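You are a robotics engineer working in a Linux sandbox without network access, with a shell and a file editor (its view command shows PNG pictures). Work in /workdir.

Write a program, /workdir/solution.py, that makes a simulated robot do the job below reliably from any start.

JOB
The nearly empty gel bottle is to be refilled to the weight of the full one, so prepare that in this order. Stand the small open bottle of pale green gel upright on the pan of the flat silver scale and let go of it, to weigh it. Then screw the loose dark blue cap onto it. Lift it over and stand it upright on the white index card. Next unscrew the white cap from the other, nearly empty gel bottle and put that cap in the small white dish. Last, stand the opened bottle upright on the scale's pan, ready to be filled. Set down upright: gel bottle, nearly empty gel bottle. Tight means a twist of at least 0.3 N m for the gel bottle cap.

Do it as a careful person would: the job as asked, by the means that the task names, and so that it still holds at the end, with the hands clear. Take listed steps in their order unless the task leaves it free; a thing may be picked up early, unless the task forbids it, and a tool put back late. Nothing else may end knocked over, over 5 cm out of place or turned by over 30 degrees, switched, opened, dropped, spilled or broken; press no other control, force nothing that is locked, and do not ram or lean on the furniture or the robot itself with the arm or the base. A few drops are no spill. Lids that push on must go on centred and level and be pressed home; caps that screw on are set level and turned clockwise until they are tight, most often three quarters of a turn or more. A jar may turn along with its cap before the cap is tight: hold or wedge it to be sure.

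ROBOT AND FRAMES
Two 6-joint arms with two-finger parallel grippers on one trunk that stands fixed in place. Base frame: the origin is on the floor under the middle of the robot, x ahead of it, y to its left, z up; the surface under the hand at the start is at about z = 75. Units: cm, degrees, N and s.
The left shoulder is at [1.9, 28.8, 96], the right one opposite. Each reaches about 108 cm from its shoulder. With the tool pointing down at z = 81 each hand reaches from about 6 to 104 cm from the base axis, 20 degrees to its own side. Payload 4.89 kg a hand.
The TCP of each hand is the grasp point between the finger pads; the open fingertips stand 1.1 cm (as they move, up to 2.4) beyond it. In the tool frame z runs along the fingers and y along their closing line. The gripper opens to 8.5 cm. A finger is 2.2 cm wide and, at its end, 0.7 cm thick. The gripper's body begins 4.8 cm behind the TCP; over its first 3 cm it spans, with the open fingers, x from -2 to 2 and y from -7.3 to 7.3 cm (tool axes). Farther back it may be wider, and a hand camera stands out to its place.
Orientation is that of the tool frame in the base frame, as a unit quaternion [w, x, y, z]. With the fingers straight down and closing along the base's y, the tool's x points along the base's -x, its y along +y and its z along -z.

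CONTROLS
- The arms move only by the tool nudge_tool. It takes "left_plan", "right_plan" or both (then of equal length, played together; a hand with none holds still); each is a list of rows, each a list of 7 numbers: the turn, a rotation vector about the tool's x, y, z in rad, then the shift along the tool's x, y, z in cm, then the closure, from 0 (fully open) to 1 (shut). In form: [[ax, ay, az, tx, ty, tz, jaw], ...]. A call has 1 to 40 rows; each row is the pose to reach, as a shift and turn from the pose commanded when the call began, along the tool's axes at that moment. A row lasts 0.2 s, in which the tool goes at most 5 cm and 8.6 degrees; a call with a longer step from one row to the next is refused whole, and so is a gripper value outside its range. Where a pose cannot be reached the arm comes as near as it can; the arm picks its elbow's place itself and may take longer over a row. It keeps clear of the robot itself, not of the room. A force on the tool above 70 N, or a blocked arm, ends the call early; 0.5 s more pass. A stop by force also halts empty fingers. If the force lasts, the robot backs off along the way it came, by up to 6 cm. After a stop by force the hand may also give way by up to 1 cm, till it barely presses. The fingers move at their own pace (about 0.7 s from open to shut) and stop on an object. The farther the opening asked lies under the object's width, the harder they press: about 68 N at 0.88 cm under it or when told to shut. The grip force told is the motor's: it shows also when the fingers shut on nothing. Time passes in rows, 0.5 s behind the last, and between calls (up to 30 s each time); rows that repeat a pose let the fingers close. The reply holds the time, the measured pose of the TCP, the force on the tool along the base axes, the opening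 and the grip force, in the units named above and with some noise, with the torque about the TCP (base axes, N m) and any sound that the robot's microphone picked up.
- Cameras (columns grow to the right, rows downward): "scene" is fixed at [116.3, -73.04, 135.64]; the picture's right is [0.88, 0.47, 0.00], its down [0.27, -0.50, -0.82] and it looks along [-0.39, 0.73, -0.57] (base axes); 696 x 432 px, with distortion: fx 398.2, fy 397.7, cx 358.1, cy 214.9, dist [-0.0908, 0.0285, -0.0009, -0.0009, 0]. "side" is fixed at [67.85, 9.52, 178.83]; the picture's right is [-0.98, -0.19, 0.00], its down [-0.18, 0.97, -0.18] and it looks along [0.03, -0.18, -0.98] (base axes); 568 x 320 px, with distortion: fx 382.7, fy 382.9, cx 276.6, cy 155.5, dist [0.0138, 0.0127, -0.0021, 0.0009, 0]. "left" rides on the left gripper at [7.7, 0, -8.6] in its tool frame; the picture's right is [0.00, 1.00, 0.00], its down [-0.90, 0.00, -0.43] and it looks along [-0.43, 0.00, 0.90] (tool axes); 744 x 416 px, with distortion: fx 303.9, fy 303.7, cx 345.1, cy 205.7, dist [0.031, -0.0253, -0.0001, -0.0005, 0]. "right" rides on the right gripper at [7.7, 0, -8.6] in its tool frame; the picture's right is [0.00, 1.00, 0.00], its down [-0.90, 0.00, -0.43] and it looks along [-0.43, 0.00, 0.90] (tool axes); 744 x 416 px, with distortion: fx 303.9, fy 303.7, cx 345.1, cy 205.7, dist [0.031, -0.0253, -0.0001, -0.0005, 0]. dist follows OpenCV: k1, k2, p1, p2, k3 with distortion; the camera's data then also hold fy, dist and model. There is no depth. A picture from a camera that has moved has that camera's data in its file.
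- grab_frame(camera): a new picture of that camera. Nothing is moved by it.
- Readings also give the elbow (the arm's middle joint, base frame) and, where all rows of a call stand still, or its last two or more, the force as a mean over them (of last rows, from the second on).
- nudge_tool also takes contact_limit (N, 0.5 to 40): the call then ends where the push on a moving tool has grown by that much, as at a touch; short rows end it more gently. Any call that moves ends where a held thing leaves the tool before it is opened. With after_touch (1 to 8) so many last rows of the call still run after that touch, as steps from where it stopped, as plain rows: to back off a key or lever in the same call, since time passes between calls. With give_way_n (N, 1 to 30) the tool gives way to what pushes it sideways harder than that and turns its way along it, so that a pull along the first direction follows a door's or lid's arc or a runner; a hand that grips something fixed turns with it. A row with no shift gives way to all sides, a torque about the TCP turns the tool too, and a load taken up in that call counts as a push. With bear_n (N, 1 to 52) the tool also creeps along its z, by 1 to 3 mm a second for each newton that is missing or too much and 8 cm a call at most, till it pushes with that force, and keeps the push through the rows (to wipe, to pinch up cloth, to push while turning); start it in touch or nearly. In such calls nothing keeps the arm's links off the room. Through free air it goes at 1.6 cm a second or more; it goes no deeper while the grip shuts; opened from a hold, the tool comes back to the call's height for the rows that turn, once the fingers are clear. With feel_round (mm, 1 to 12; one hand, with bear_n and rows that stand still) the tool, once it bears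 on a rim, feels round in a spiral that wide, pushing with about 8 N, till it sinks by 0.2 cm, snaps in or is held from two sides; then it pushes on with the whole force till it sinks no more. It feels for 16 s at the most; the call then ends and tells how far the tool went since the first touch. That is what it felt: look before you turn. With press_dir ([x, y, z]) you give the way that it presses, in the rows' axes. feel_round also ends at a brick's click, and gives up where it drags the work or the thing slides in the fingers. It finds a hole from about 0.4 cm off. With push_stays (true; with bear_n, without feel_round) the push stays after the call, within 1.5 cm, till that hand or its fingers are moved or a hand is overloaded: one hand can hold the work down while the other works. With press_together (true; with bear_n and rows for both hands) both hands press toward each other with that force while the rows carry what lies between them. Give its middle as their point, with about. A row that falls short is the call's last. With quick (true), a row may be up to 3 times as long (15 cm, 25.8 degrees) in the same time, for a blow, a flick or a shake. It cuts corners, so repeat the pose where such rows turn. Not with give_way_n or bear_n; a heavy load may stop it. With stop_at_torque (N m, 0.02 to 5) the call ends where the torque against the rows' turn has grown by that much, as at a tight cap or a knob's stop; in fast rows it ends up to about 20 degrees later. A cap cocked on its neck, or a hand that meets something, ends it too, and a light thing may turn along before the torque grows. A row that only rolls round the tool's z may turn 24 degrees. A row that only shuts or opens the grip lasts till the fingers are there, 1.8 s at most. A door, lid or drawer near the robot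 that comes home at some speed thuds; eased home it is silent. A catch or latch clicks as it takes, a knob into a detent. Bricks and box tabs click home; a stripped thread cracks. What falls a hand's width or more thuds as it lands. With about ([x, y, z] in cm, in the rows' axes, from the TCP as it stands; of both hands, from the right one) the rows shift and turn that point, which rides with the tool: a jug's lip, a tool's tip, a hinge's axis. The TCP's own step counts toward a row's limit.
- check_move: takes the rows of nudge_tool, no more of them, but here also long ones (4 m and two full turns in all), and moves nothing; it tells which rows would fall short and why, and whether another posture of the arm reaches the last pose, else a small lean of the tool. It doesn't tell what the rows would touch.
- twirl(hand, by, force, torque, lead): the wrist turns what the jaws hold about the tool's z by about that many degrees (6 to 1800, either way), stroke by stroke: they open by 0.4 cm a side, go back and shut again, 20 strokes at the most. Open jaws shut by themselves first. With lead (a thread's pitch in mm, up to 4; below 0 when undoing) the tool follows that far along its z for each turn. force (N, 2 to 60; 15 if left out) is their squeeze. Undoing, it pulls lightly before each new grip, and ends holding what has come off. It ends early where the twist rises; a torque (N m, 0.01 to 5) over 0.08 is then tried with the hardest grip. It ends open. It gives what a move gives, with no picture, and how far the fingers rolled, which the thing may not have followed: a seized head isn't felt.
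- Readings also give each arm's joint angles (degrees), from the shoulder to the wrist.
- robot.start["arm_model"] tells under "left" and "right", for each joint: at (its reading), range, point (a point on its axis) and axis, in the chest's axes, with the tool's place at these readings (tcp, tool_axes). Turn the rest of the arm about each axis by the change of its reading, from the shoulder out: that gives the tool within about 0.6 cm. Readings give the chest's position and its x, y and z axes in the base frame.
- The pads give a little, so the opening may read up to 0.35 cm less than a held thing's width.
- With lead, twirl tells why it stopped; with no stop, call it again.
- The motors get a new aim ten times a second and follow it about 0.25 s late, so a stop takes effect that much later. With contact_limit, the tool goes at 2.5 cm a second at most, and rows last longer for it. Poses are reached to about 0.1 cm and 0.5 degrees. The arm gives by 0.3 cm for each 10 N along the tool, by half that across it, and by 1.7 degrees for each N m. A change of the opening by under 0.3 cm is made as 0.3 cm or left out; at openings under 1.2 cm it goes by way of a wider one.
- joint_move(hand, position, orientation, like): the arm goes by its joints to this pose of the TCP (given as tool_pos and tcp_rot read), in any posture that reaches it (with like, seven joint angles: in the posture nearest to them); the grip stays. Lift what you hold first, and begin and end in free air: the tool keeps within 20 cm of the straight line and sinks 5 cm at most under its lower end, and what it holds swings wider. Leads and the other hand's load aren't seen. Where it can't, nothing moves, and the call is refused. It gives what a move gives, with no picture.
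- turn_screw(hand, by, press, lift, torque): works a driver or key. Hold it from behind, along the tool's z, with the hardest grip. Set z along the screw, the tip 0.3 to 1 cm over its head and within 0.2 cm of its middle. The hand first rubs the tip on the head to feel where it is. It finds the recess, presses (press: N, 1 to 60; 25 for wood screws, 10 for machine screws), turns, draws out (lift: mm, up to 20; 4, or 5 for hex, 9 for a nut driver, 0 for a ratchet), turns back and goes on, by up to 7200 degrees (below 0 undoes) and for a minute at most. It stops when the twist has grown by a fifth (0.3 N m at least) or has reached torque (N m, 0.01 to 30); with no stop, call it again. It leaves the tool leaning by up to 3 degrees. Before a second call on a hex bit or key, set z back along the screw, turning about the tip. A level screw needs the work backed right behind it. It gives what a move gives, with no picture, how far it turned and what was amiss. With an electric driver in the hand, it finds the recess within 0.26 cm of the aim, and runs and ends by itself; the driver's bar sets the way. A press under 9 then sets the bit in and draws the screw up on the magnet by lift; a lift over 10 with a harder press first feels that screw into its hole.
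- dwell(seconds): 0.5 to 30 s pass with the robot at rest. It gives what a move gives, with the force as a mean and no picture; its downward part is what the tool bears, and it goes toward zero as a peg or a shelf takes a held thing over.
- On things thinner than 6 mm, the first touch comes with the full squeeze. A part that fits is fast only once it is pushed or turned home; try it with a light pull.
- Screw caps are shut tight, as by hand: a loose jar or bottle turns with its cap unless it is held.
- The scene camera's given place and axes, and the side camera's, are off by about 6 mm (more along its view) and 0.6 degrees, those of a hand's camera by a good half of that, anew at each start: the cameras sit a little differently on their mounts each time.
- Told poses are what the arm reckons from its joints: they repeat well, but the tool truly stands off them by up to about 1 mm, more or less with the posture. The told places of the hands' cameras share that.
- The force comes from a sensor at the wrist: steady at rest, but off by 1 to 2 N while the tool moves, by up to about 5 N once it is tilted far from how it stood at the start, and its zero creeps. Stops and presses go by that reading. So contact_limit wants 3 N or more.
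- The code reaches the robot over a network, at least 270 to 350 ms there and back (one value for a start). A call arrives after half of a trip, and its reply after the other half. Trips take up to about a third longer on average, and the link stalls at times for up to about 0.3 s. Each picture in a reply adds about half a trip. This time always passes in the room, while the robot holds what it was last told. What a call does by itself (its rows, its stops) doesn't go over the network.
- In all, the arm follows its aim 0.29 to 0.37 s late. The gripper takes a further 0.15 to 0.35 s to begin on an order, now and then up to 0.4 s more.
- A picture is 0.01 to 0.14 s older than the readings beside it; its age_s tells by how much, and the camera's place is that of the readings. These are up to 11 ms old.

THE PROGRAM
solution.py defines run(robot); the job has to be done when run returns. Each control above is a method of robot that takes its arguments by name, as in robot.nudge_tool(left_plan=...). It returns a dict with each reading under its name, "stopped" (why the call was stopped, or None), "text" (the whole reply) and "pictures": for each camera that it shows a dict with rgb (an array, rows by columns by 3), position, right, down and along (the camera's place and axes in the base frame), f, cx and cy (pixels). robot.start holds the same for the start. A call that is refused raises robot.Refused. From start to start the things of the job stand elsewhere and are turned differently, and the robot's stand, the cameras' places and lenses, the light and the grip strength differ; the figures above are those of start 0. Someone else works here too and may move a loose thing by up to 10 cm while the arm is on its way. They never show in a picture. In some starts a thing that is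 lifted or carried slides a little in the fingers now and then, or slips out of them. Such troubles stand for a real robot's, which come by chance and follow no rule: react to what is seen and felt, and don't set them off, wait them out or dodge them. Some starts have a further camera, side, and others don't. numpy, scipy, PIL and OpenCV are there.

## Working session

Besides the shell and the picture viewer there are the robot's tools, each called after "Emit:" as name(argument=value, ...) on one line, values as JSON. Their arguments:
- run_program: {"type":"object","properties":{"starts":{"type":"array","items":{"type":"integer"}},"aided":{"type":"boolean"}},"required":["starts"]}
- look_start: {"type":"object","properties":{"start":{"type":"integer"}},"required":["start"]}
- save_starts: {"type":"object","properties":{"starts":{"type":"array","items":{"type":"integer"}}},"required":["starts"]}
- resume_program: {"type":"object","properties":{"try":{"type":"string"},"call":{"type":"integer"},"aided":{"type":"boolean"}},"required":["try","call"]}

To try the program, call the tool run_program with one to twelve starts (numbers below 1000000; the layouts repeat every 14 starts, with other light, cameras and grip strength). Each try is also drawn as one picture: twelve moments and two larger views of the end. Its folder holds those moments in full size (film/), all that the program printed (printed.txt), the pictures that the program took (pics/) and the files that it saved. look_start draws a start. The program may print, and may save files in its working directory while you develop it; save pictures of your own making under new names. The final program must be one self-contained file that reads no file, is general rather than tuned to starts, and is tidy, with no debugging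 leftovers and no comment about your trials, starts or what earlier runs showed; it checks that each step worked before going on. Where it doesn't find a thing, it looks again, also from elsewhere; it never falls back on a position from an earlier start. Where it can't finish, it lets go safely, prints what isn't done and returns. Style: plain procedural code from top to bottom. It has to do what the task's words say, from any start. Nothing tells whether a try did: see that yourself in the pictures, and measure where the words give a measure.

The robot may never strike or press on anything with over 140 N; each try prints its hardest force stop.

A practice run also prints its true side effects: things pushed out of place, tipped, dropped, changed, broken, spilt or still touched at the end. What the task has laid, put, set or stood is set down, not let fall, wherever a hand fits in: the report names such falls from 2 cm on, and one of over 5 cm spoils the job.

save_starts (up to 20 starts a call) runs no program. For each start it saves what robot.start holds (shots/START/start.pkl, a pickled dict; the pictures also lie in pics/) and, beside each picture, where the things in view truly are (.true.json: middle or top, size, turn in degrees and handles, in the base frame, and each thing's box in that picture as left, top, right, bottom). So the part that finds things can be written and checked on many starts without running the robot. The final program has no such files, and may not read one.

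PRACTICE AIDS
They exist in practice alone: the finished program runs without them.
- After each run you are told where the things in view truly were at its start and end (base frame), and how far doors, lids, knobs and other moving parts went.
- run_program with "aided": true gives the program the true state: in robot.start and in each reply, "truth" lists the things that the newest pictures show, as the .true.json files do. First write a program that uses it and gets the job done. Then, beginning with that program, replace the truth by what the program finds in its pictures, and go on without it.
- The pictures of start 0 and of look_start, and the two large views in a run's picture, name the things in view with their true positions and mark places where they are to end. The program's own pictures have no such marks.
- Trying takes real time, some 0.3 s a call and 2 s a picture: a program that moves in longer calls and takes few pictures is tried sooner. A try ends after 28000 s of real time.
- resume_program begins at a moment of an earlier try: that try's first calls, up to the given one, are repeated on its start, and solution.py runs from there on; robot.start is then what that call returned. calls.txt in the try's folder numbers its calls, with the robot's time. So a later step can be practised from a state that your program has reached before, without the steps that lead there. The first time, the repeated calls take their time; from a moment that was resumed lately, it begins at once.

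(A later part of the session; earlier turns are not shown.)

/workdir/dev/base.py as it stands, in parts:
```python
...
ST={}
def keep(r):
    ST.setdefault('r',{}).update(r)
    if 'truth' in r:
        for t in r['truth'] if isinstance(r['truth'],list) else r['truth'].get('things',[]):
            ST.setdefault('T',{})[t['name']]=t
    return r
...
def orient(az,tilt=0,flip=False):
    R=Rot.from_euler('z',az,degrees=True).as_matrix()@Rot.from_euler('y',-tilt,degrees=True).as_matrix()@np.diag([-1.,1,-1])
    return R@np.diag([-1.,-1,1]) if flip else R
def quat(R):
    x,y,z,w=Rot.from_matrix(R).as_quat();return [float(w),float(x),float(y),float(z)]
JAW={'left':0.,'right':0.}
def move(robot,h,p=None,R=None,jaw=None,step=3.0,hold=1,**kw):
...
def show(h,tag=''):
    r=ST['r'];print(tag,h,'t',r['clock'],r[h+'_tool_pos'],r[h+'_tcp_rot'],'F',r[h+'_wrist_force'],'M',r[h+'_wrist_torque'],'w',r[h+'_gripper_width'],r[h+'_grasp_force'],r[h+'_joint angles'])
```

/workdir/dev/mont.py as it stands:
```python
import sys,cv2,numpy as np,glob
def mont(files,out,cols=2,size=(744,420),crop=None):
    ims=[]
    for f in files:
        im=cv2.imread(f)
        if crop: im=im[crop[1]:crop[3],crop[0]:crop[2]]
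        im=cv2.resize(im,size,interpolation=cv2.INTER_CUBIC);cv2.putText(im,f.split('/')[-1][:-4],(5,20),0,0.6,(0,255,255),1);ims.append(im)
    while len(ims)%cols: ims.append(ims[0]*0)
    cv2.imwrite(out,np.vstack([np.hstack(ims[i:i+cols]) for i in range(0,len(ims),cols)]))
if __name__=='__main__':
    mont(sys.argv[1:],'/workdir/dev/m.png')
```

View /workdir/dev/m.png

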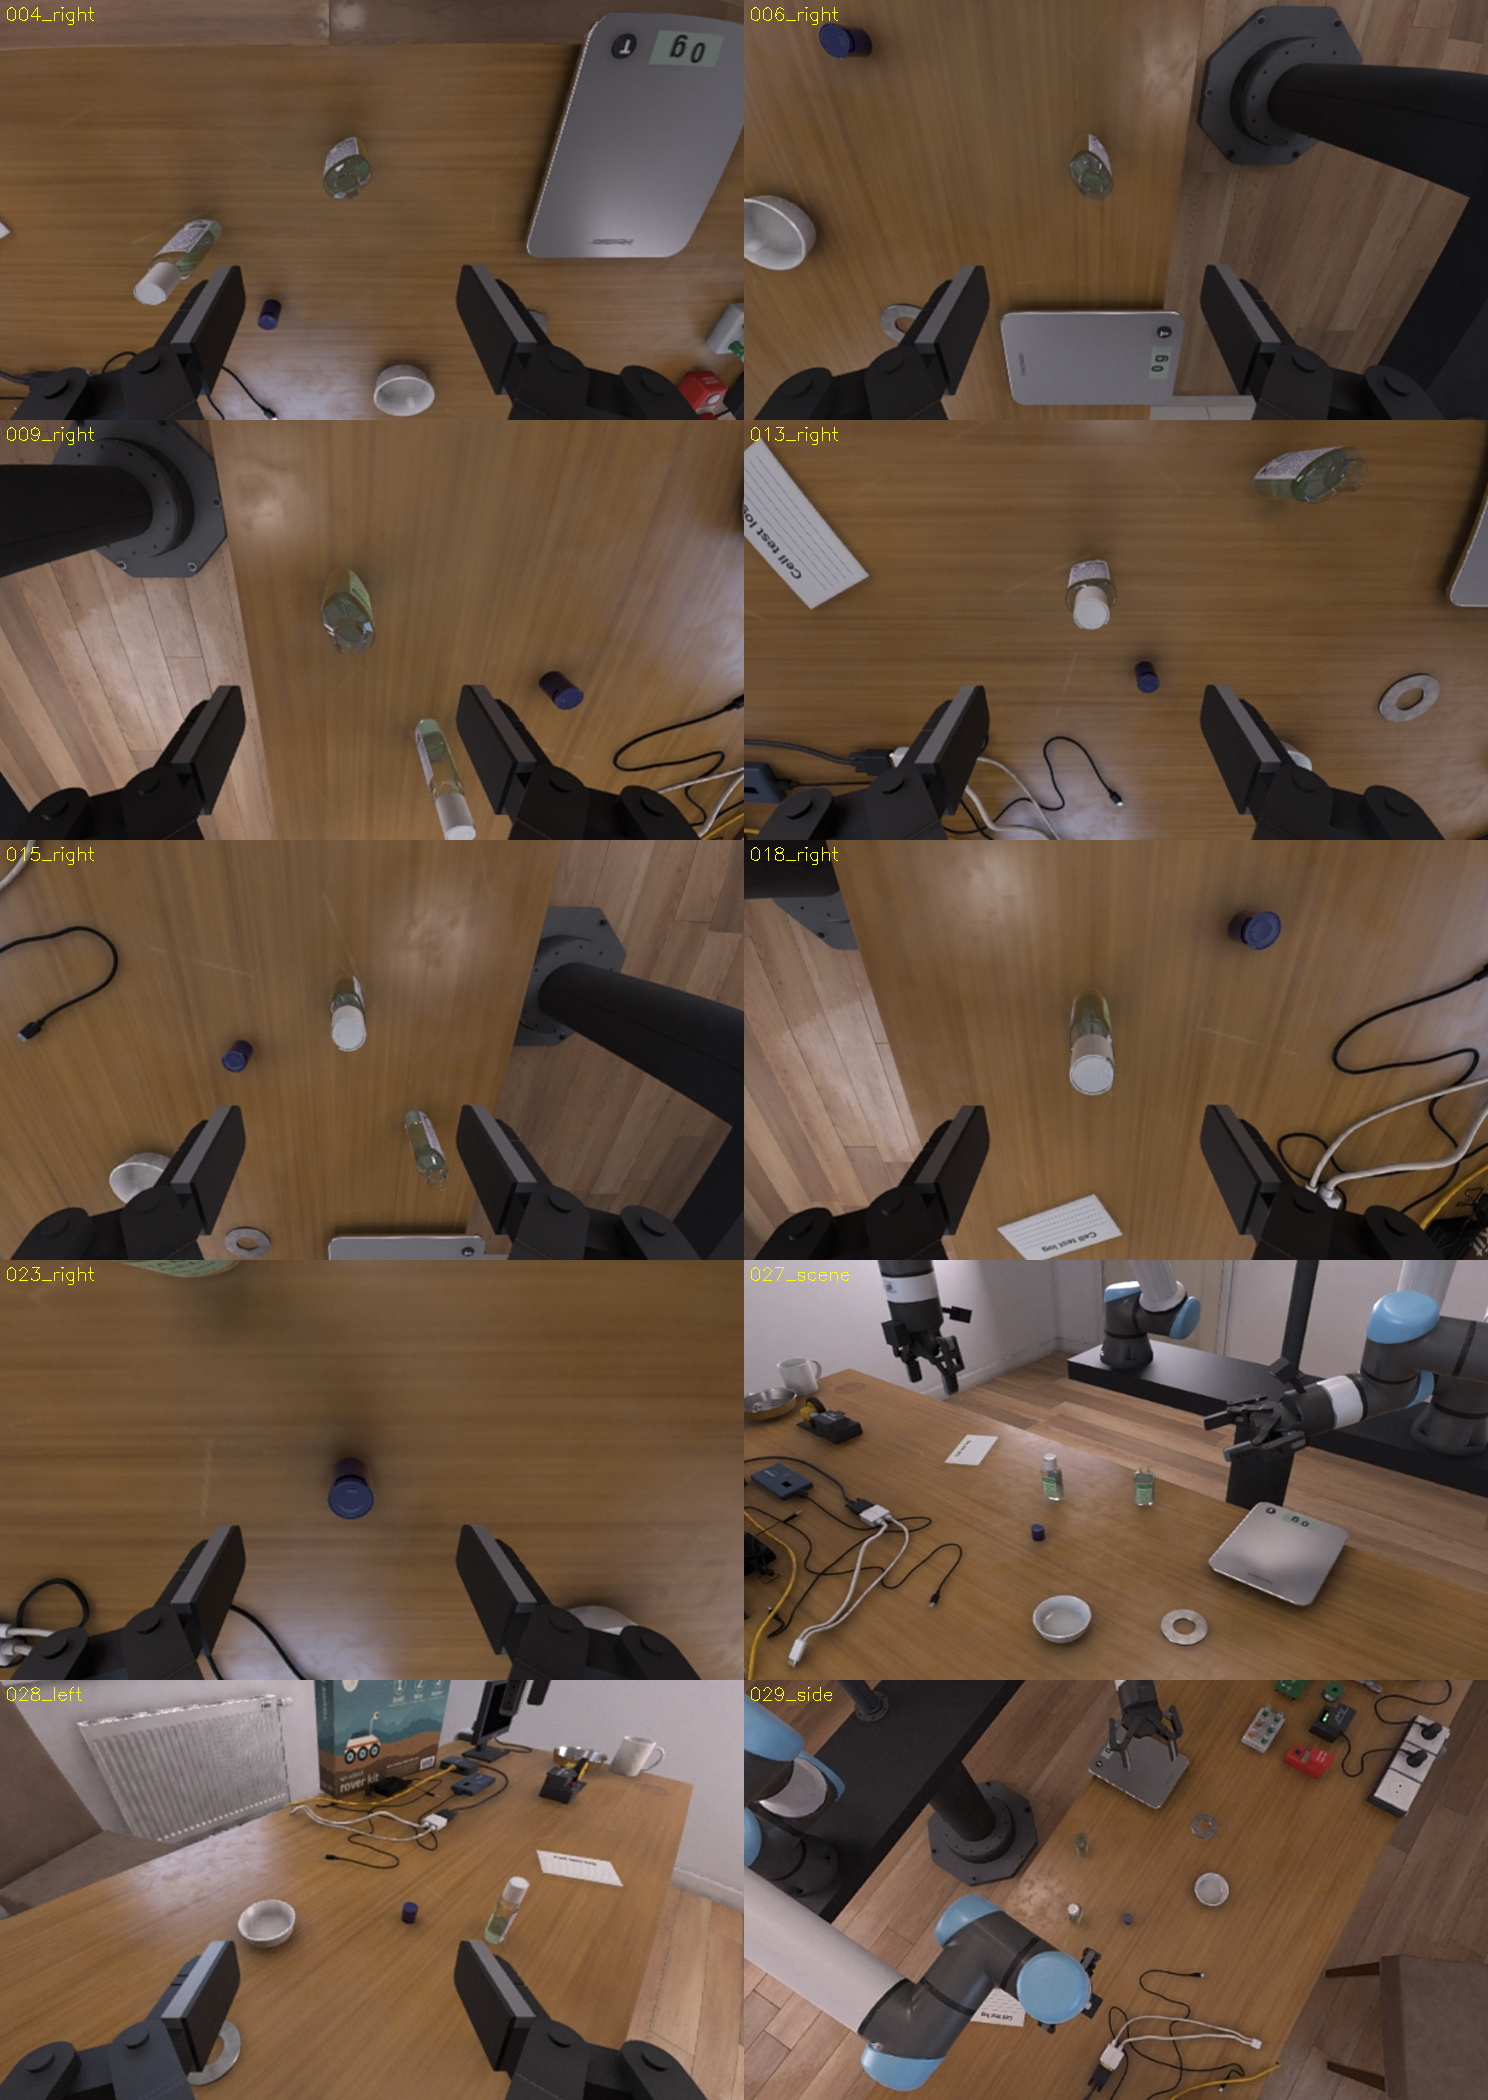

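```bash
cd /workdir; cat >> dev/base.py <<'E'
def jaw(robot,h,width=None):
    j=1.0 if width is None else float(np.clip(1-width/8.5,0,1))
    JAW[h]=j
    r=keep(robot.nudge_tool(**{h+'_plan':[[0,0,0,0,0,0,j]]*2}));show(h,'jaw %s'%width);return r
def tr(robot,*names,cam='scene'):
    keep(robot.grab_frame(camera=cam))
    for n in names:
        t=ST['T'].get(n); print('   TRUE',n,{k:v for k,v in t.items() if k not in('name','box','size')})
A,B,CA,CB='hand gel bottle','nearly empty gel bottle','gel bottle cap','white gel bottle cap'
E
cat > dev/e2.py <<'E'
def run(robot):
    keep(robot.start); T=ST['T']
    move(robot,'left',[55,35,105])
    keep(robot.joint_move(hand='left',position=[55,25,95],orientation=quat(orient(-45,78,True)),like=[5,30,0,110,45,-50,-8]))
    c=np.array(T[A]['centre']);yaw=(T[A]['yaw']+90)%180-90
    move(robot,'right',[c[0],c[1],95],orient(yaw+8))
    move(robot,'right',[c[0],c[1],82.0],jaw=0.3)
    jaw(robot,'right',2.0); tr(robot,A)
    move(robot,'right',[c[0],c[1],84.0]);show('right')
    W=np.array([70,5.])
    move(robot,'right',[*W,84.0],orient(-45));show('right'); tr(robot,A)
    r=move(robot,'right',[*W,81.5],step=0.3,contact_limit=4);show('right');print(r['text'][:200]); tr(robot,A)
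    jaw(robot,'right',5); tr(robot,A)
    move(robot,'right',[*W,90])
    move(robot,'right',[*W,90],orient(45))
    move(robot,'right',[*W,85.2])
    jaw(robot,'right',1.5); tr(robot,A)
    jaw(robot,'right',5)
    move(robot,'right',[*W,100]); 
    move(robot,'right',[W[0],W[1]-15,100]); 
    R=orient(-45,78,True); z=R[:,2]; g=np.array([*W,79.5])
    move(robot,'left',g-z*12+[0,0,3],R); show('left'); tr(robot,A,cam='left')
    move(robot,'left',g-z*5,R); show('left'); tr(robot,A,cam='left')
    move(robot,'left',g-z*0.8,R); show('left'); tr(robot,A,cam='left')
    jaw(robot,'left',1.8); tr(robot,A,cam='left'); tr(robot,A)
    c=np.array(T[CA]['centre'])
    move(robot,'right',[c[0],c[1],95],orient(135))
    move(robot,'right',[c[0],c[1],77.8]);show('right')
    jaw(robot,'right',2.0); tr(robot,CA,cam='right')
    move(robot,'right',[c[0],c[1],89]); tr(robot,CA,cam='right')
    move(robot,'right',[*W,88]); show('right'); tr(robot,CA,A,cam='right'); tr(robot,CA,cam='left');tr(robot,CA)
E
cat dev/base.py dev/e2.py > solution.py
```

```text
(no output)
```

Emit:
run_program(starts=[2], aided=true)

```text
start 2: the program ran to its end; ended at 68 s after 40 calls; force stops 0; side effects: gel bottle is still touched; gel bottle/cap is still touched; picture: runs/004_start2/film.png
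truly, at the start (base frame, cm): hand gel bottle middle [58.0, -1.9, 79.4], turned 124.0 degrees; parts scale pan top [59.6, 25.0, 76.8], turned -90.0 degrees; index card middle [62.4, -44.1, 75.1], turned -154.0 degrees; nearly empty gel bottle middle [66.1, -17.0, 79.4], turned 100.0 degrees; white gel bottle cap middle [66.1, -17.0, 83.6], turned 100.0 degrees; small dish middle [90.2, 5.7, 76.3], turned 69.0 degrees; white press top middle [66.1, -17.0, 85.0], turned to 0.0 degrees (shut 0.0, open 20.0); parts scale tare button middle [49.2, 19.5, 76.9], slid to -0.0 (shut 0.0, open 0.2); parts scale middle [57.8, 25.0, 75.9], turned -90.0 degrees; blue press top middle [77.0, -11.0, 77.4], turned to 0.0 degrees (shut 0.0, open 20.0); gel bottle cap middle [77.0, -11.0, 76.0], turned -90.0 degrees; large steel washer middle [80.7, 19.9, 75.2], turned -90.0 degrees
truly, at the end (base frame, cm): hand gel bottle middle [70.0, 4.9, 79.4], turned 128.0 degrees; parts scale pan top [59.6, 25.0, 76.8], turned -90.0 degrees; index card middle [62.4, -44.1, 75.1], turned -154.0 degrees; nearly empty gel bottle middle [66.1, -17.0, 79.4], turned 100.0 degrees; white gel bottle cap middle [66.1, -17.0, 83.6], turned 100.0 degrees; small dish middle [90.2, 5.7, 76.3], turned 69.0 degrees; blue press top middle [70.0, 5.0, 87.6], turned to 0.0 degrees (shut 0.0, open 20.0); gel bottle cap middle [70.0, 5.0, 86.2], turned -90.0 degrees; large steel washer middle [80.7, 19.9, 75.2], turned -90.0 degrees; white press top middle [66.1, -17.0, 85.0], turned to 0.0 degrees (shut 0.0, open 20.0); parts scale middle [57.8, 25.0, 75.9], turned -90.0 degrees; parts scale tare button middle [49.2, 19.5, 76.9], slid to -0.0 (shut 0.0, open 0.2); small usb plug middle [97.8, -13.3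, 75.3], turned -58.0 degrees; audio lead middle [99.6, -25.3, 75.9]; rechargeable battery middle [78.7, 47.9, 77.8], turned 95.0 degrees; rechargeable battery middle [82.3, 47.9, 77.8], turned -16.0 degrees
truly, parts that move: white press top turns from 0 (shut) to 20 (open) degrees: 0 at the start, 0 to 0 on the way, 0 at the end; parts scale tare button slides from 0 (shut) to 2 (open) mm: -0 at the start, -0 to -0 on the way, -0 at the end; blue press top turns from 0 (shut) to 20 (open) degrees: 0 at the start, 0 to 0 on the way, 0 at the end
0, 'tilt': 1, 'foot_top_z': [75.0, 83.9]}
jaw 5 right t 36.3 [69.97, 4.96, 85.26] [0.0, -0.38, 0.925, 0.0] F [0.1, -0.2, 0.7] M [0.02, 0.03, 0.0] w 5.03 0.1 [26.5, 48.6, 0.0, 63.4, 111.9, 90.0, -18.2]
 left t 43.4 [61.7, 13.29, 84.99] [0.24, 0.717, -0.297, 0.583] F [0.4, -0.7, 2.0] M [0.21, 0.18, 0.12] w 8.51 0.2 [-2.1, 29.6, 0.0, 119.0, 41.5, -44.2, -12.7]
   TRUE hand gel bottle {'centre': [70.0, 4.9, 79.4], 'yaw': 127.0, 'tilt': 0, 'foot_top_z': [75.0, 83.9]}
 left t 45.6 [66.57, 8.48, 80.49] [0.242, 0.718, -0.298, 0.58] F [0.1, -0.5, 2.4] M [0.24, 0.21, 0.11] w 8.51 0.0 [4.3, 39.9, 0.0, 108.6, 42.6, -50.2, -10.2]
   TRUE hand gel bottle {'centre': [70.0, 4.9, 79.4], 'yaw': 127.0, 'tilt': 0, 'foot_top_z': [75.0, 83.9]}
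 left t 48.0 [69.36, 5.54, 79.7] [0.242, 0.718, -0.298, 0.58] F [0.2, -0.6, 1.6] M [0.17, 0.12, 0.12] w 8.51 0.0 [7.5, 43.6, 0.0, 101.9, 40.3, -53.2, -9.1]
   TRUE hand gel bottle {'centre': [70.0, 4.9, 79.4], 'yaw': 127.0, 'tilt': 0, 'foot_top_z': [75.0, 83.9]}
jaw 1.8 left t 51.8 [69.37, 5.56, 79.7] [0.241, 0.719, -0.298, 0.58] F [0.2, -0.5, 1.4] M [0.16, 0.1, 0.1] w 2.52 85.4 [7.5, 43.6, 0.0, 102.0, 40.4, -53.4, -9.1]
   TRUE hand gel bottle {'centre': [70.0, 4.9, 79.4], 'yaw': 128.0, 'tilt': 0, 'foot_top_z': [75.0, 83.9]}
   TRUE hand gel bottle {'centre': [70.0, 4.9, 79.4], 'yaw': 128.0, 'tilt': 0, 'foot_top_z': [75.0, 83.9]}
 right t 58.8 [76.97, -11.08, 77.77] [-0.002, 0.925, -0.381, 0.0] F [0.1, -0.3, 0.4] M [0.05, 0.02, 0.0] w 5.03 0.1 [13.5, 50.9, 0.0, 71.2, 122.2, 89.9, -121.7]
jaw 2.0 right t 60.6 [76.97, -11.09, 77.78] [-0.002, 0.925, -0.381, 0.0] F [0.6, -0.1, 0.5] M [0.02, 0.1, 0.01] w 2.29 32.0 [13.5, 50.9, 0.0, 71.2, 122.2, 89.9, -121.7]
   TRUE gel bottle cap {'centre': [76.9, -11.1, 76.0], 'yaw': -90.0, 'tilt': 1, 'foot_top_z': [75.0, 77.0]}
   TRUE gel bottle cap {'centre': [77.0, -11.0, 87.2], 'yaw': -90.0, 'tilt': 1, 'foot_top_z': [86.2, 88.2]}
 right t 66.0 [69.96, 5.0, 88.0] [0.001, 0.925, -0.38, 0.0] F [0.1, -0.4, 0.5] M [0.06, 0.02, -0.01] w 2.29 31.7 [26.6, 47.2, 0.0, 61.6, 108.8, 90.0, -108.7]
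   TRUE gel bottle cap {'centre': [70.0, 5.0, 86.2], 'yaw': -90.0, 'tilt': 1, 'foot_top_z': [85.2, 87.2]}
   TRUE hand gel bottle {'centre': [70.0, 4.9, 79.5], 'yaw': 128.0, 'tilt': 0, 'foot_top_z': [75.0, 83.9]}
   TRUE gel bottle cap {'centre': [70.0, 5.0, 86.2], 'yaw': -90.0, 'tilt': 1, 'foot_top_z': [85.2, 87.2]}
   TRUE gel bottle cap {'centre': [70.0, 5.0, 86.2], 'yaw': -90.0, 'tilt': 1, 'foot_top_z': [85.2, 87.2]}
```

```bash
cd /workdir; head -30 runs/004_start2/printed.txt | cut -c1-230; python3 dev/mont.py $(ls runs/004_start2/pics/*.png | grep -v /000_ | tail -10)
```

```text
jaw 2.0 right t 14.5 [58.05, -1.87, 81.97] [0.0, 0.407, 0.914, 0.001] F [0.0, -0.2, 0.4] M [0.01, 0.01, -0.01] w 2.52 52.8 [25.8, 34.4, 0.0, 95.0, 129.5, 89.9, 73.8]
   TRUE hand gel bottle {'centre': [58.0, -1.9, 79.5], 'yaw': 124.0, 'tilt': 0, 'foot_top_z': [75.0, 83.9]}
 right t 16.4 [57.96, -1.94, 83.98] [0.0, 0.407, 0.914, 0.001] F [0.1, -0.1, -0.4] M [0.02, 0.01, -0.04] w 2.52 52.9 [25.8, 32.6, 0.0, 94.5, 127.2, 89.9, 73.8]
 right t 18.6 [70.02, 5.07, 84.07] [-0.001, 0.382, 0.924, 0.0] F [0.2, -0.4, 0.3] M [0.05, 0.02, -0.01] w 2.52 52.9 [26.6, 49.4, 0.0, 63.8, 113.1, 89.9, 71.5]
   TRUE hand gel bottle {'centre': [70.0, 5.0, 81.5], 'yaw': 127.0, 'tilt': 1, 'foot_top_z': [77.1, 86.0]}
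stopped stopped in row 10 (right hand): the force on the tool changed by as much as was asked; the commanded pose now lies on the row's line, as far along as the tool got
 right t 21.9 [70.05, 4.95, 81.96] [-0.001, 0.381, 0.925, 0.0] F [0.5, -0.1, 1.0] M [0.02, 0.07, 0.0] w 2.52 53.1 [26.5, 50.7, 0.0, 64.7, 115.3, 89.9, 71.3]
clock: 21.9
left_tool_pos: [55.02, 24.99, 95.02]
left_tcp_rot: [0.24, 0.717, -0.298, 0.583]
left_wrist_force: [0.4, -1.0, 2.0]
left_wrist_torque: [0.22, 0.16, 0.16]
left_gripper_width: 8.51
left_grasp
   TRUE hand gel bottle {'centre': [70.0, 4.9, 79.5], 'yaw': 127.0, 'tilt': 1, 'foot_top_z': [75.0, 83.9]}
jaw 5 right t 24.2 [70.05, 4.95, 81.96] [-0.001, 0.381, 0.925, 0.0] F [0.4, -0.1, 0.4] M [0.02, 0.07, 0.0] w 5.0 0.1 [26.5, 50.7, 0.0, 64.6, 115.2, 89.9, 71.3]
   TRUE hand gel bottle {'centre': [70.0, 4.9, 79.4], 'yaw': 127.0, 'tilt': 0, 'foot_top_z': [75.0, 83.9]}
jaw 1.5 right t 33.8 [69.97, 4.96, 85.26] [0.0, -0.38, 0.925, 0.0] F [-0.4, 0.0, 0.4] M [0.02, -0.03, 0.0] w 1.85 37.4 [26.5, 48.6, 0.0, 63.4, 111.9, 90.0, -18.2]
   TRUE hand gel bottle {'centre': [70.0, 4.9, 79.5], 'yaw': 127.0, 'tilt': 1, 'foot_top_z': [75.0, 83.9]}
jaw 5 right t 36.3 [69.97, 4.96, 85.26] [0.0, -0.38, 0.925, 0.0] F [0.1, -0.2, 0.7] M [0.02, 0.03, 0.0] w 5.03 0.1 [26.5, 48.6, 0.0, 63.4, 111.9, 90.0, -18.2]
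 left t 43.4 [61.7, 13.29, 84.99] [0.24, 0.717, -0.297, 0.583] F [0.4, -0.7, 2.0] M [0.21, 0.18, 0.12] w 8.51 0.2 [-2.1, 29.6, 0.0, 119.0, 41.5, -44.2, -12.7]
   TRUE hand gel bottle {'centre': [70.0, 4.9, 79.4], 'yaw': 127.0, 'tilt': 0, 'foot_top_z': [75.0, 83.9]}
 left t 45.6 [66.57, 8.48, 80.49] [0.242, 0.718, -0.298, 0.58] F [0.1, -0.5, 2.4] M [0.24, 0.21, 0.11] w 8.51 0.0 [4.3, 39.9, 0.0, 108.6, 42.6, -50.2, -10.2]
   TRUE hand gel bottle {'centre': [70.0, 4.9, 79.4], 'yaw': 127.0, 'tilt': 0, 'foot_top_z': [75.0, 83.9]}
 left t 48.0 [69.36, 5.54, 79.7] [0.242, 0.718, -0.298, 0.58] F [0.2, -0.6, 1.6] M [0.17, 0.12, 0.12] w 8.51 0.0 [7.5, 43.6, 0.0, 101.9, 40.3, -53.2, -9.1]
   TRUE hand gel bottle {'centre': [70.0, 4.9, 79.4], 'yaw': 127.0, 'tilt': 0, 'foot_top_z': [75.0, 83.9]}
jaw 1.8 left t 51.8 [69.37, 5.56, 79.7] [0.241, 0.719, -0.298, 0.58] F [0.2, -0.5, 1.4] M [0.16, 0.1, 0.1] w 2.52 85.4 [7.5, 43.6, 0.0, 102.0, 40.4, -53.4, -9.1]
   TRUE hand gel bottle {'centre': [70.0, 4.9, 79.4], 'yaw': 128.0, 'tilt': 0, 'foot_top_z': [75.0, 83.9]}
   TRUE hand gel bottle {'centre': [70.0, 4.9, 79.4], 'yaw': 128.0, 'tilt': 0, 'foot_top_z': [75.0, 83.9]}
 right t 58.8 [76.97, -11.08, 77.77] [-0.002, 0.925, -0.381, 0.0] F [0.1, -0.3, 0.4] M [0.05, 0.02, 0.0] w 5.03 0.1 [13.5, 50.9, 0.0, 71.2, 122.2, 89.9, -121.7]
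```

View /workdir/dev/m.png

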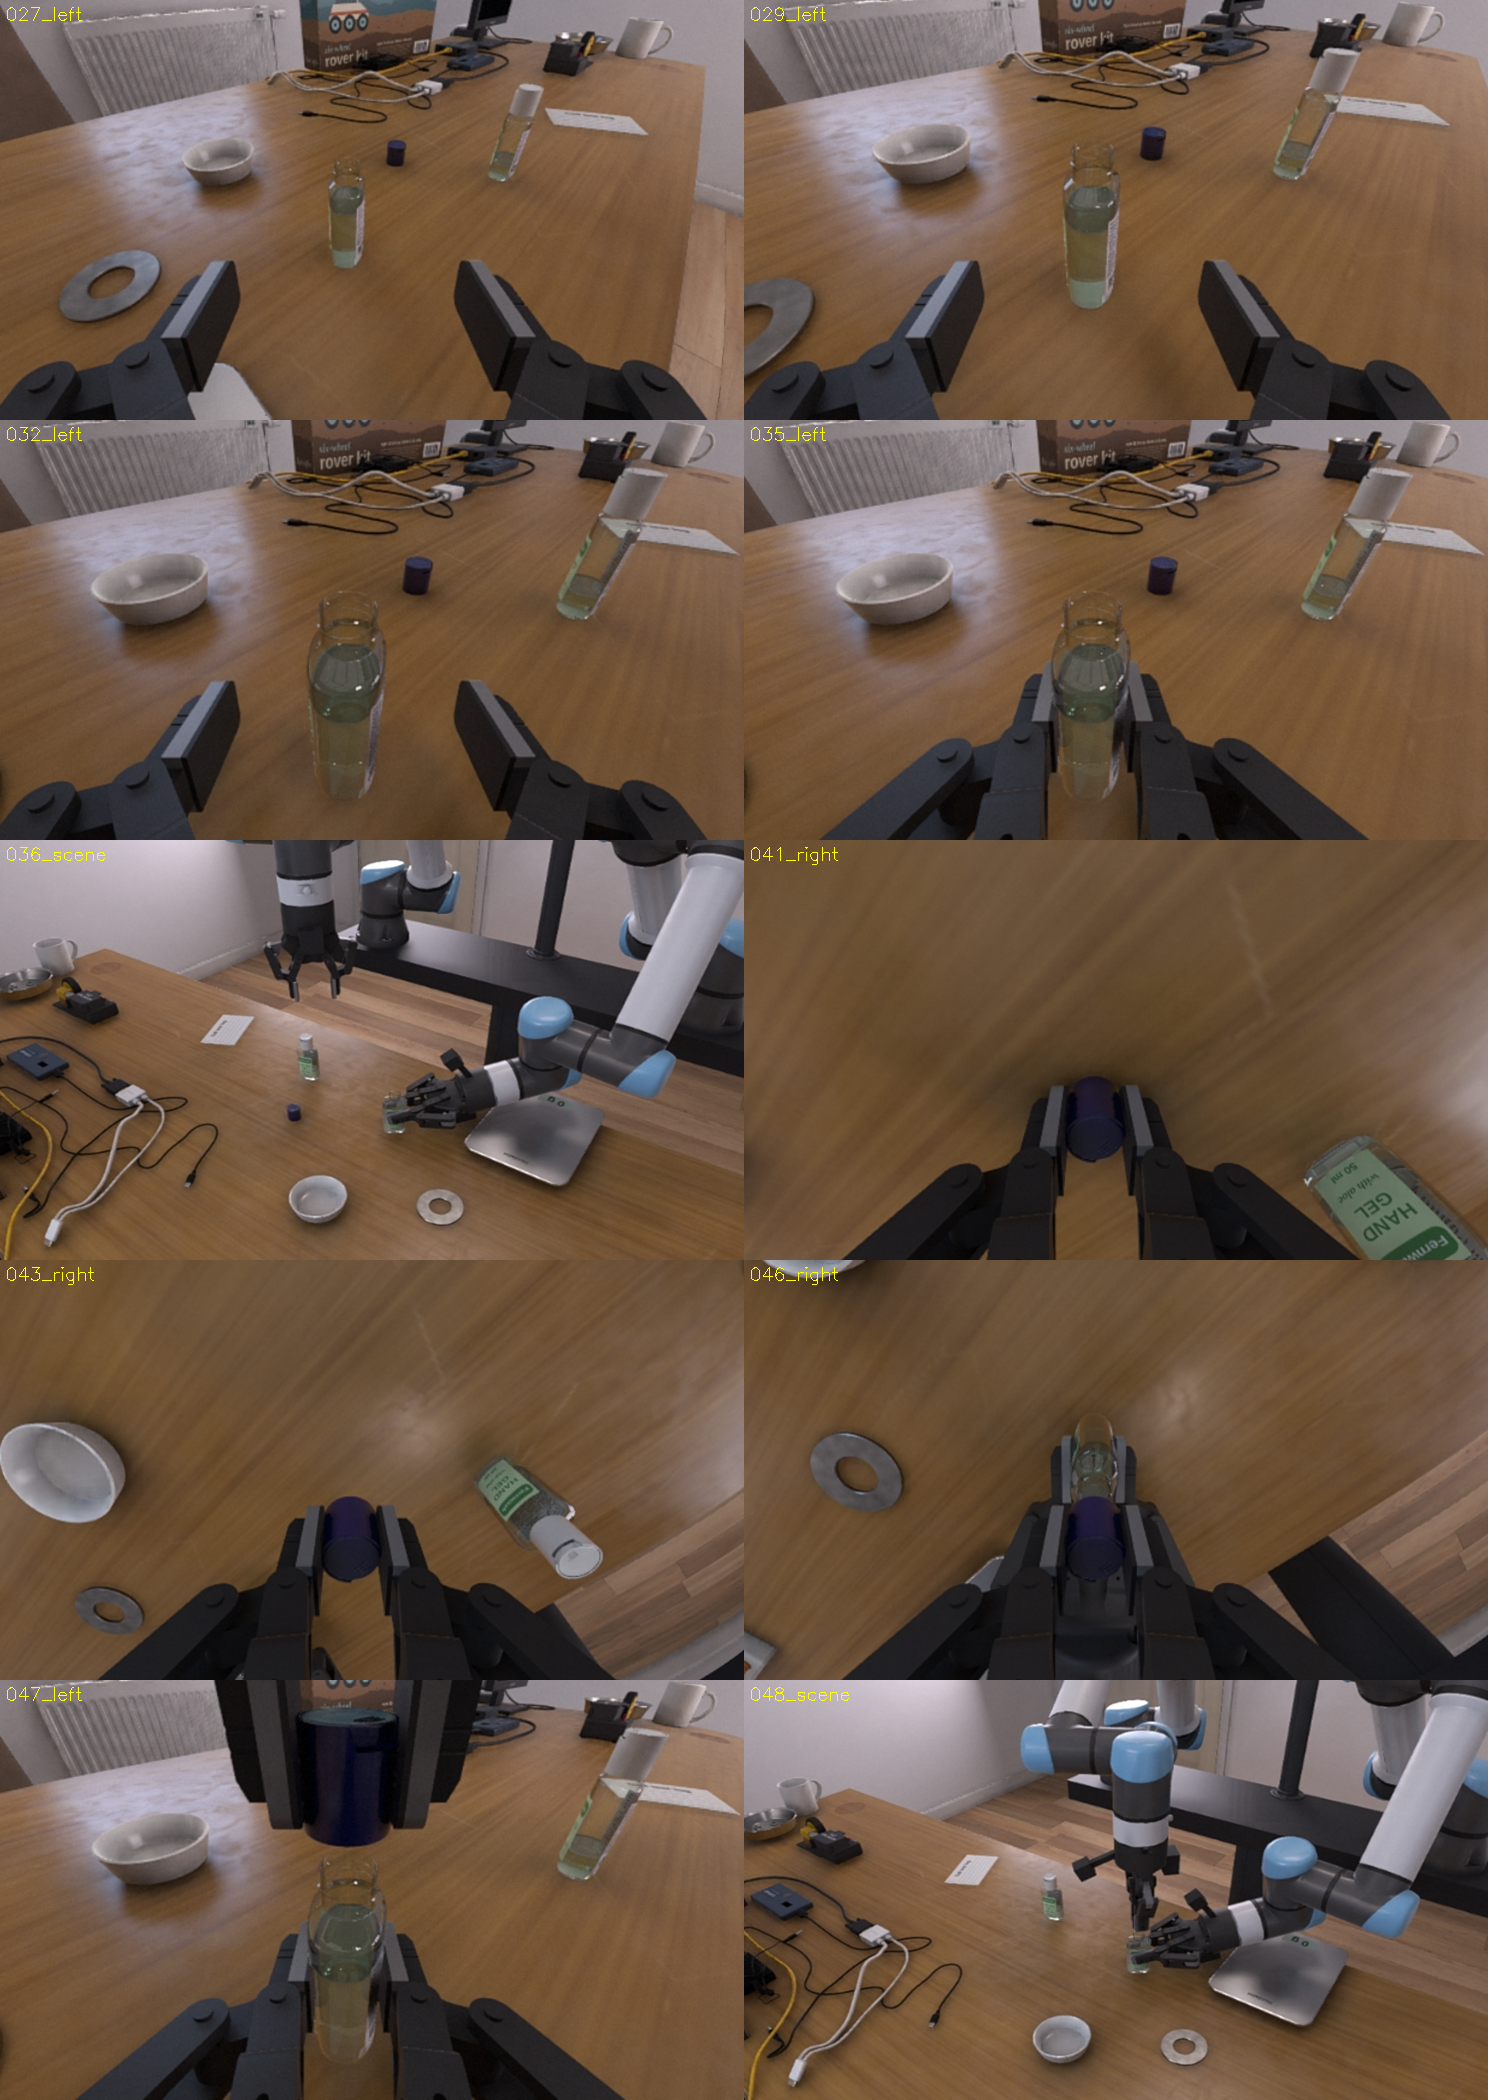

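```bash
cd /workdir; python3 - <<'E'
import cv2
im=cv2.imread('runs/004_start2/pics/048_scene.png')[100:330,290:560]
a=cv2.resize(im,None,fx=3.5,fy=3.5,interpolation=cv2.INTER_CUBIC)
im=cv2.imread('runs/004_start2/pics/032_left.png')[160:390,280:420]
b=cv2.resize(im,None,fx=3.5,fy=3.5,interpolation=cv2.INTER_CUBIC)
import numpy as np
cv2.imwrite('dev/m.png',np.clip(np.hstack([a,b])*1.5,0,255))
E
cat > dev/e3.py <<'E'
def run(robot):
    keep(robot.start); T=ST['T']
    JAW['right']=1-2/8.5; JAW['left']=1-1.8/8.5
    keep(robot.dwell(seconds=0.5))
    W=np.array([70,5.])
    move(robot,'right',[*W,87],orient(135)); show('right')
    r=move(robot,'right',[*W,84.5],step=0.15,contact_limit=4);show('right');show('left');tr(robot,CA,cam='left')
    for k in range(3):
        r=keep(robot.twirl(hand='right',by=180,force=15,torque=0.45,lead=3)); print(r['text'].split('clock')[0], r['text'].split('chest axes')[1][40:]); show('right');show('left');tr(robot,CA,A,'blue press top',cam='left')
E
cat dev/base.py dev/e3.py > solution.py; tail -3 runs/004_start2/calls.txt
```

```text
38 66.4 s grab_frame
39 66.8 s grab_frame
40 67.3 s grab_frame[ WARN:0@0.152] global loadsave.cpp:1063 imwrite_ Unsupported depth image for selected encoder is fallbacked to CV_8U.
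```

View /workdir/dev/m.png

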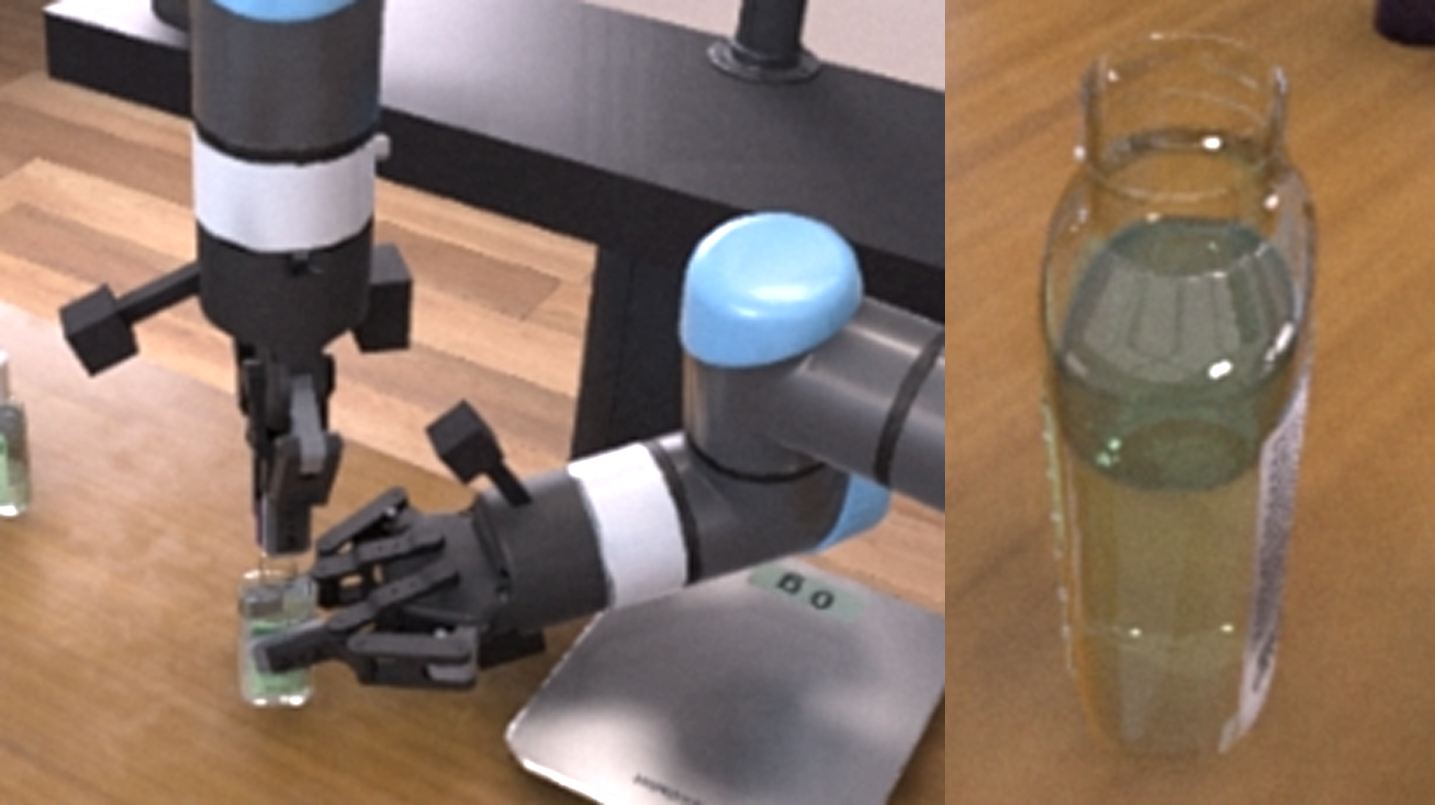

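Emit:
resume_program(try="004_start2", call=40, aided=true)

```text
start 2: the program ran to its end; ended at 127 s after 10 calls; force stops 0; side effects: gel bottle is still touched; picture: runs/005_start2/film.png
truly, at the start (base frame, cm): hand gel bottle middle [58.0, -1.9, 79.4], turned 124.0 degrees; parts scale pan top [59.6, 25.0, 76.8], turned -90.0 degrees; index card middle [62.4, -44.1, 75.1], turned -154.0 degrees; nearly empty gel bottle middle [66.1, -17.0, 79.4], turned 100.0 degrees; white gel bottle cap middle [66.1, -17.0, 83.6], turned 100.0 degrees; small dish middle [90.2, 5.7, 76.3], turned 69.0 degrees; white press top middle [66.1, -17.0, 85.0], turned to 0.0 degrees (shut 0.0, open 20.0); parts scale tare button middle [49.2, 19.5, 76.9], slid to -0.0 (shut 0.0, open 0.2); parts scale middle [57.8, 25.0, 75.9], turned -90.0 degrees; blue press top middle [77.0, -11.0, 77.4], turned to 0.0 degrees (shut 0.0, open 20.0); gel bottle cap middle [77.0, -11.0, 76.0], turned -90.0 degrees; large steel washer middle [80.7, 19.9, 75.2], turned -90.0 degrees
truly, at the end (base frame, cm): hand gel bottle middle [70.0, 4.9, 79.4], turned 128.0 degrees; parts scale pan top [59.6, 25.0, 76.8], turned -90.0 degrees; index card middle [62.4, -44.1, 75.1], turned -154.0 degrees; nearly empty gel bottle middle [66.1, -17.0, 79.4], turned 100.0 degrees; white gel bottle cap middle [66.1, -17.0, 83.6], turned 100.0 degrees; small dish middle [90.2, 5.7, 76.3], turned 69.0 degrees; blue press top middle [70.0, 4.9, 85.1], turned to 0.0 degrees (shut 0.0, open 20.0); gel bottle cap middle [70.0, 4.9, 83.7], turned 89.0 degrees; large steel washer middle [80.7, 19.9, 75.2], turned -90.0 degrees; white press top middle [66.1, -17.0, 85.0],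 turned to 0.0 degrees (shut 0.0, open 20.0); parts scale middle [57.8, 25.0, 75.9], turned -90.0 degrees; parts scale tare button middle [49.2, 19.5, 76.9], slid to -0.0 (shut 0.0, open 0.2); small usb plug middle [97.8, -13.3, 75.3], turned -58.0 degrees; audio lead middle [99.6, -25.3, 75.9]; rechargeable battery middle [78.7, 47.9, 77.8], turned 95.0 degrees; rechargeable battery middle [82.3, 47.9, 77.8], turned -16.0 degrees
truly, parts that move: white press top turns from 0 (shut) to 20 (open) degrees: 0 at the start, 0 to 0 on the way, 0 at the end; parts scale tare button slides from 0 (shut) to 2 (open) mm: -0 at the start, -0 to -0 on the way, -0 at the end; blue press top turns from 0 (shut) to 20 (open) degrees: 0 at the start, 0 to 0 on the way, 0 at the end
] M [0.18, 0.12, 0.14] w 2.52 85.1 [7.5, 43.6, 0.0, 102.0, 40.4, -53.4, -9.1]
   TRUE gel bottle cap {'centre': [70.0, 5.0, 84.9], 'yaw': -90.0, 'tilt': 1, 'foot_top_z': [83.9, 85.9]}
 0, 0.0, 1.0]]
fingers rolled: 180.0
strokes: 2
 right t 82.2 [70.0, 4.91, 86.48] [0.001, 0.381, 0.925, 0.0] F [0.2, -0.3, 0.2] M [0.05, 0.03, 0.01] w 3.44 0.1 [26.5, 47.9, 0.0, 62.7, 110.7, 90.1, 71.3]
 left t 82.2 [69.36, 5.58, 79.7] [0.241, 0.719, -0.297, 0.58] F [-0.1, -0.2, 1.5] M [0.16, 0.09, 0.14] w 2.52 85.4 [7.5, 43.6, 0.0, 102.0, 40.4, -53.5, -9.1]
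   TRUE gel bottle cap {'centre': [70.0, 4.9, 84.0], 'yaw': 88.0, 'tilt': 0, 'foot_top_z': [83.0, 84.9]}
   TRUE hand gel bottle {'centre': [70.0, 4.9, 79.4], 'yaw': 128.0, 'tilt': 0, 'foot_top_z': [75.0, 83.9]}
   TRUE blue press top {'centre': [70.0, 4.9, 85.4], 'handles': [[70.7, 4.9, 85.6]], 'moves': 'turns', 'axis': [0.04, 1.0, 0.0], 'pivot': [70.0, 4.9, 85.3], 'now': 0.0, 'shut_open': [0.0, 20.0]}
 0, 0.0, 1.0]]
fingers rolled: 180.0
strokes: 2
 right t 100.4 [70.07, 4.95, 86.39] [0.001, 0.793, 0.609, 0.001] F [-0.3, -0.5, 0.5] M [0.06, -0.07, 0.0] w 3.48 0.1 [26.6, 47.9, 0.0, 62.8, 110.9, 90.1, 131.5]
 left t 100.4 [69.36, 5.58, 79.7] [0.241, 0.719, -0.297, 0.58] F [0.0, -1.0, 1.5] M [0.21, 0.1, 0.23] w 2.52 85.1 [7.5, 43.6, 0.0, 102.0, 40.4, -53.5, -9.1]
   TRUE gel bottle cap {'centre': [70.0, 4.9, 83.8], 'yaw': -92.0, 'tilt': 0, 'foot_top_z': [82.8, 84.8]}
   TRUE hand gel bottle {'centre': [70.0, 4.9, 79.4], 'yaw': 128.0, 'tilt': 0, 'foot_top_z': [75.0, 83.9]}
   TRUE blue press top {'centre': [70.0, 4.9, 85.2], 'handles': [[69.3, 4.9, 85.4]], 'moves': 'turns', 'axis': [-0.03, -1.0, 0.0], 'pivot': [70.0, 4.9, 85.2], 'now': 0.0, 'shut_open': [0.0, 20.0]}
 0, 0.0, 1.0]]
fingers rolled: 180.0
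strokes: 3
 right t 126.1 [70.04, 4.96, 86.34] [0.003, 0.792, 0.611, 0.003] F [0.2, -0.3, 0.4] M [0.05, 0.04, 0.0] w 3.48 0.3 [26.6, 47.9, 0.0, 63.1, 111.4, 90.3, 131.4]
 left t 126.1 [69.36, 5.58, 79.7] [0.242, 0.719, -0.298, 0.58] F [0.4, -1.0, 1.3] M [0.15, 0.08, 0.16] w 2.52 84.9 [7.5, 43.6, 0.0, 102.0, 40.4, -53.4, -9.1]
   TRUE gel bottle cap {'centre': [70.0, 4.9, 83.7], 'yaw': 89.0, 'tilt': 0, 'foot_top_z': [82.7, 84.6]}
   TRUE hand gel bottle {'centre': [70.0, 4.9, 79.4], 'yaw': 128.0, 'tilt': 0, 'foot_top_z': [75.0, 83.9]}
   TRUE blue press top {'centre': [70.0, 4.9, 85.1], 'handles': [[70.7, 4.9, 85.3]], 'moves': 'turns', 'axis': [0.02, 1.0, 0.0], 'pivot': [70.0, 4.9, 85.0], 'now': 0.0, 'shut_open': [0.0, 20.0]}
```

```bash
cd /workdir; head -8 runs/005_start2/printed.txt | cut -c1-250; cat runs/005_start2/calls.txt | tail -12
cat > dev/e4.py <<'E'
def extra(r):
    t=r['text']; print('   >>',t.split('clock')[0].strip(),'|', t.split('chest axes')[1].split(']]')[1].strip().replace('\n','; '))
def run(robot):
    keep(robot.start); T=ST['T']
    JAW['left']=1-1.8/8.5
    keep(robot.dwell(seconds=0.5))
    for k in range(2):
        r=keep(robot.twirl(hand='right',by=360,force=15,torque=0.45,lead=3)); extra(r); show('right');show('left');tr(robot,CA,A,cam='left')
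    for k in range(4):
        r=keep(robot.twirl(hand='right',by=-360,force=30,torque=1.5,lead=-3)); extra(r); show('right');show('left');tr(robot,CA,A,cam='left')
        if r['right_gripper_width']<2.6: break
E
cat dev/base.py dev/e4.py > solution.py
```

```text
 right t 70.3 [69.95, 5.0, 86.98] [0.001, 0.925, -0.381, 0.0] F [0.0, 0.0, 1.0] M [0.0, 0.02, 0.0] w 2.29 31.5 [26.6, 47.7, 0.0, 62.3, 109.9, 90.0, -108.7]
stopped stopped in row 6 (right hand): the force on the tool changed by as much as was asked; the commanded pose now lies on the row's line, as far along as the tool got
 right t 72.3 [69.97, 4.99, 86.65] [0.001, 0.925, -0.381, 0.0] F [0.0, -0.2, 1.8] M [0.01, 0.03, 0.0] w 2.29 31.6 [26.6, 47.9, 0.0, 62.5, 110.3, 90.0, -108.7]
 left t 72.3 [69.36, 5.58, 79.7] [0.241, 0.719, -0.298, 0.58] F [0.1, -0.4, 1.7] M [0.18, 0.12, 0.14] w 2.52 85.1 [7.5, 43.6, 0.0, 102.0, 40.4, -53.4, -9.1]
   TRUE gel bottle cap {'centre': [70.0, 5.0, 84.9], 'yaw': -90.0, 'tilt': 1, 'foot_top_z': [83.9, 85.9]}
 0, 0.0, 1.0]]
fingers rolled: 180.0
strokes: 2
39 66.8 s grab_frame
40 67.3 s grab_frame
41 68.8 s dwell
42 70.3 s nudge_tool
43 72.3 s nudge_tool
44 72.6 s grab_frame
45 82.2 s twirl
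46 82.5 s grab_frame
47 100.4 s twirl
48 100.7 s grab_frame
49 126.1 s twirl
50 126.4 s grab_frame
```

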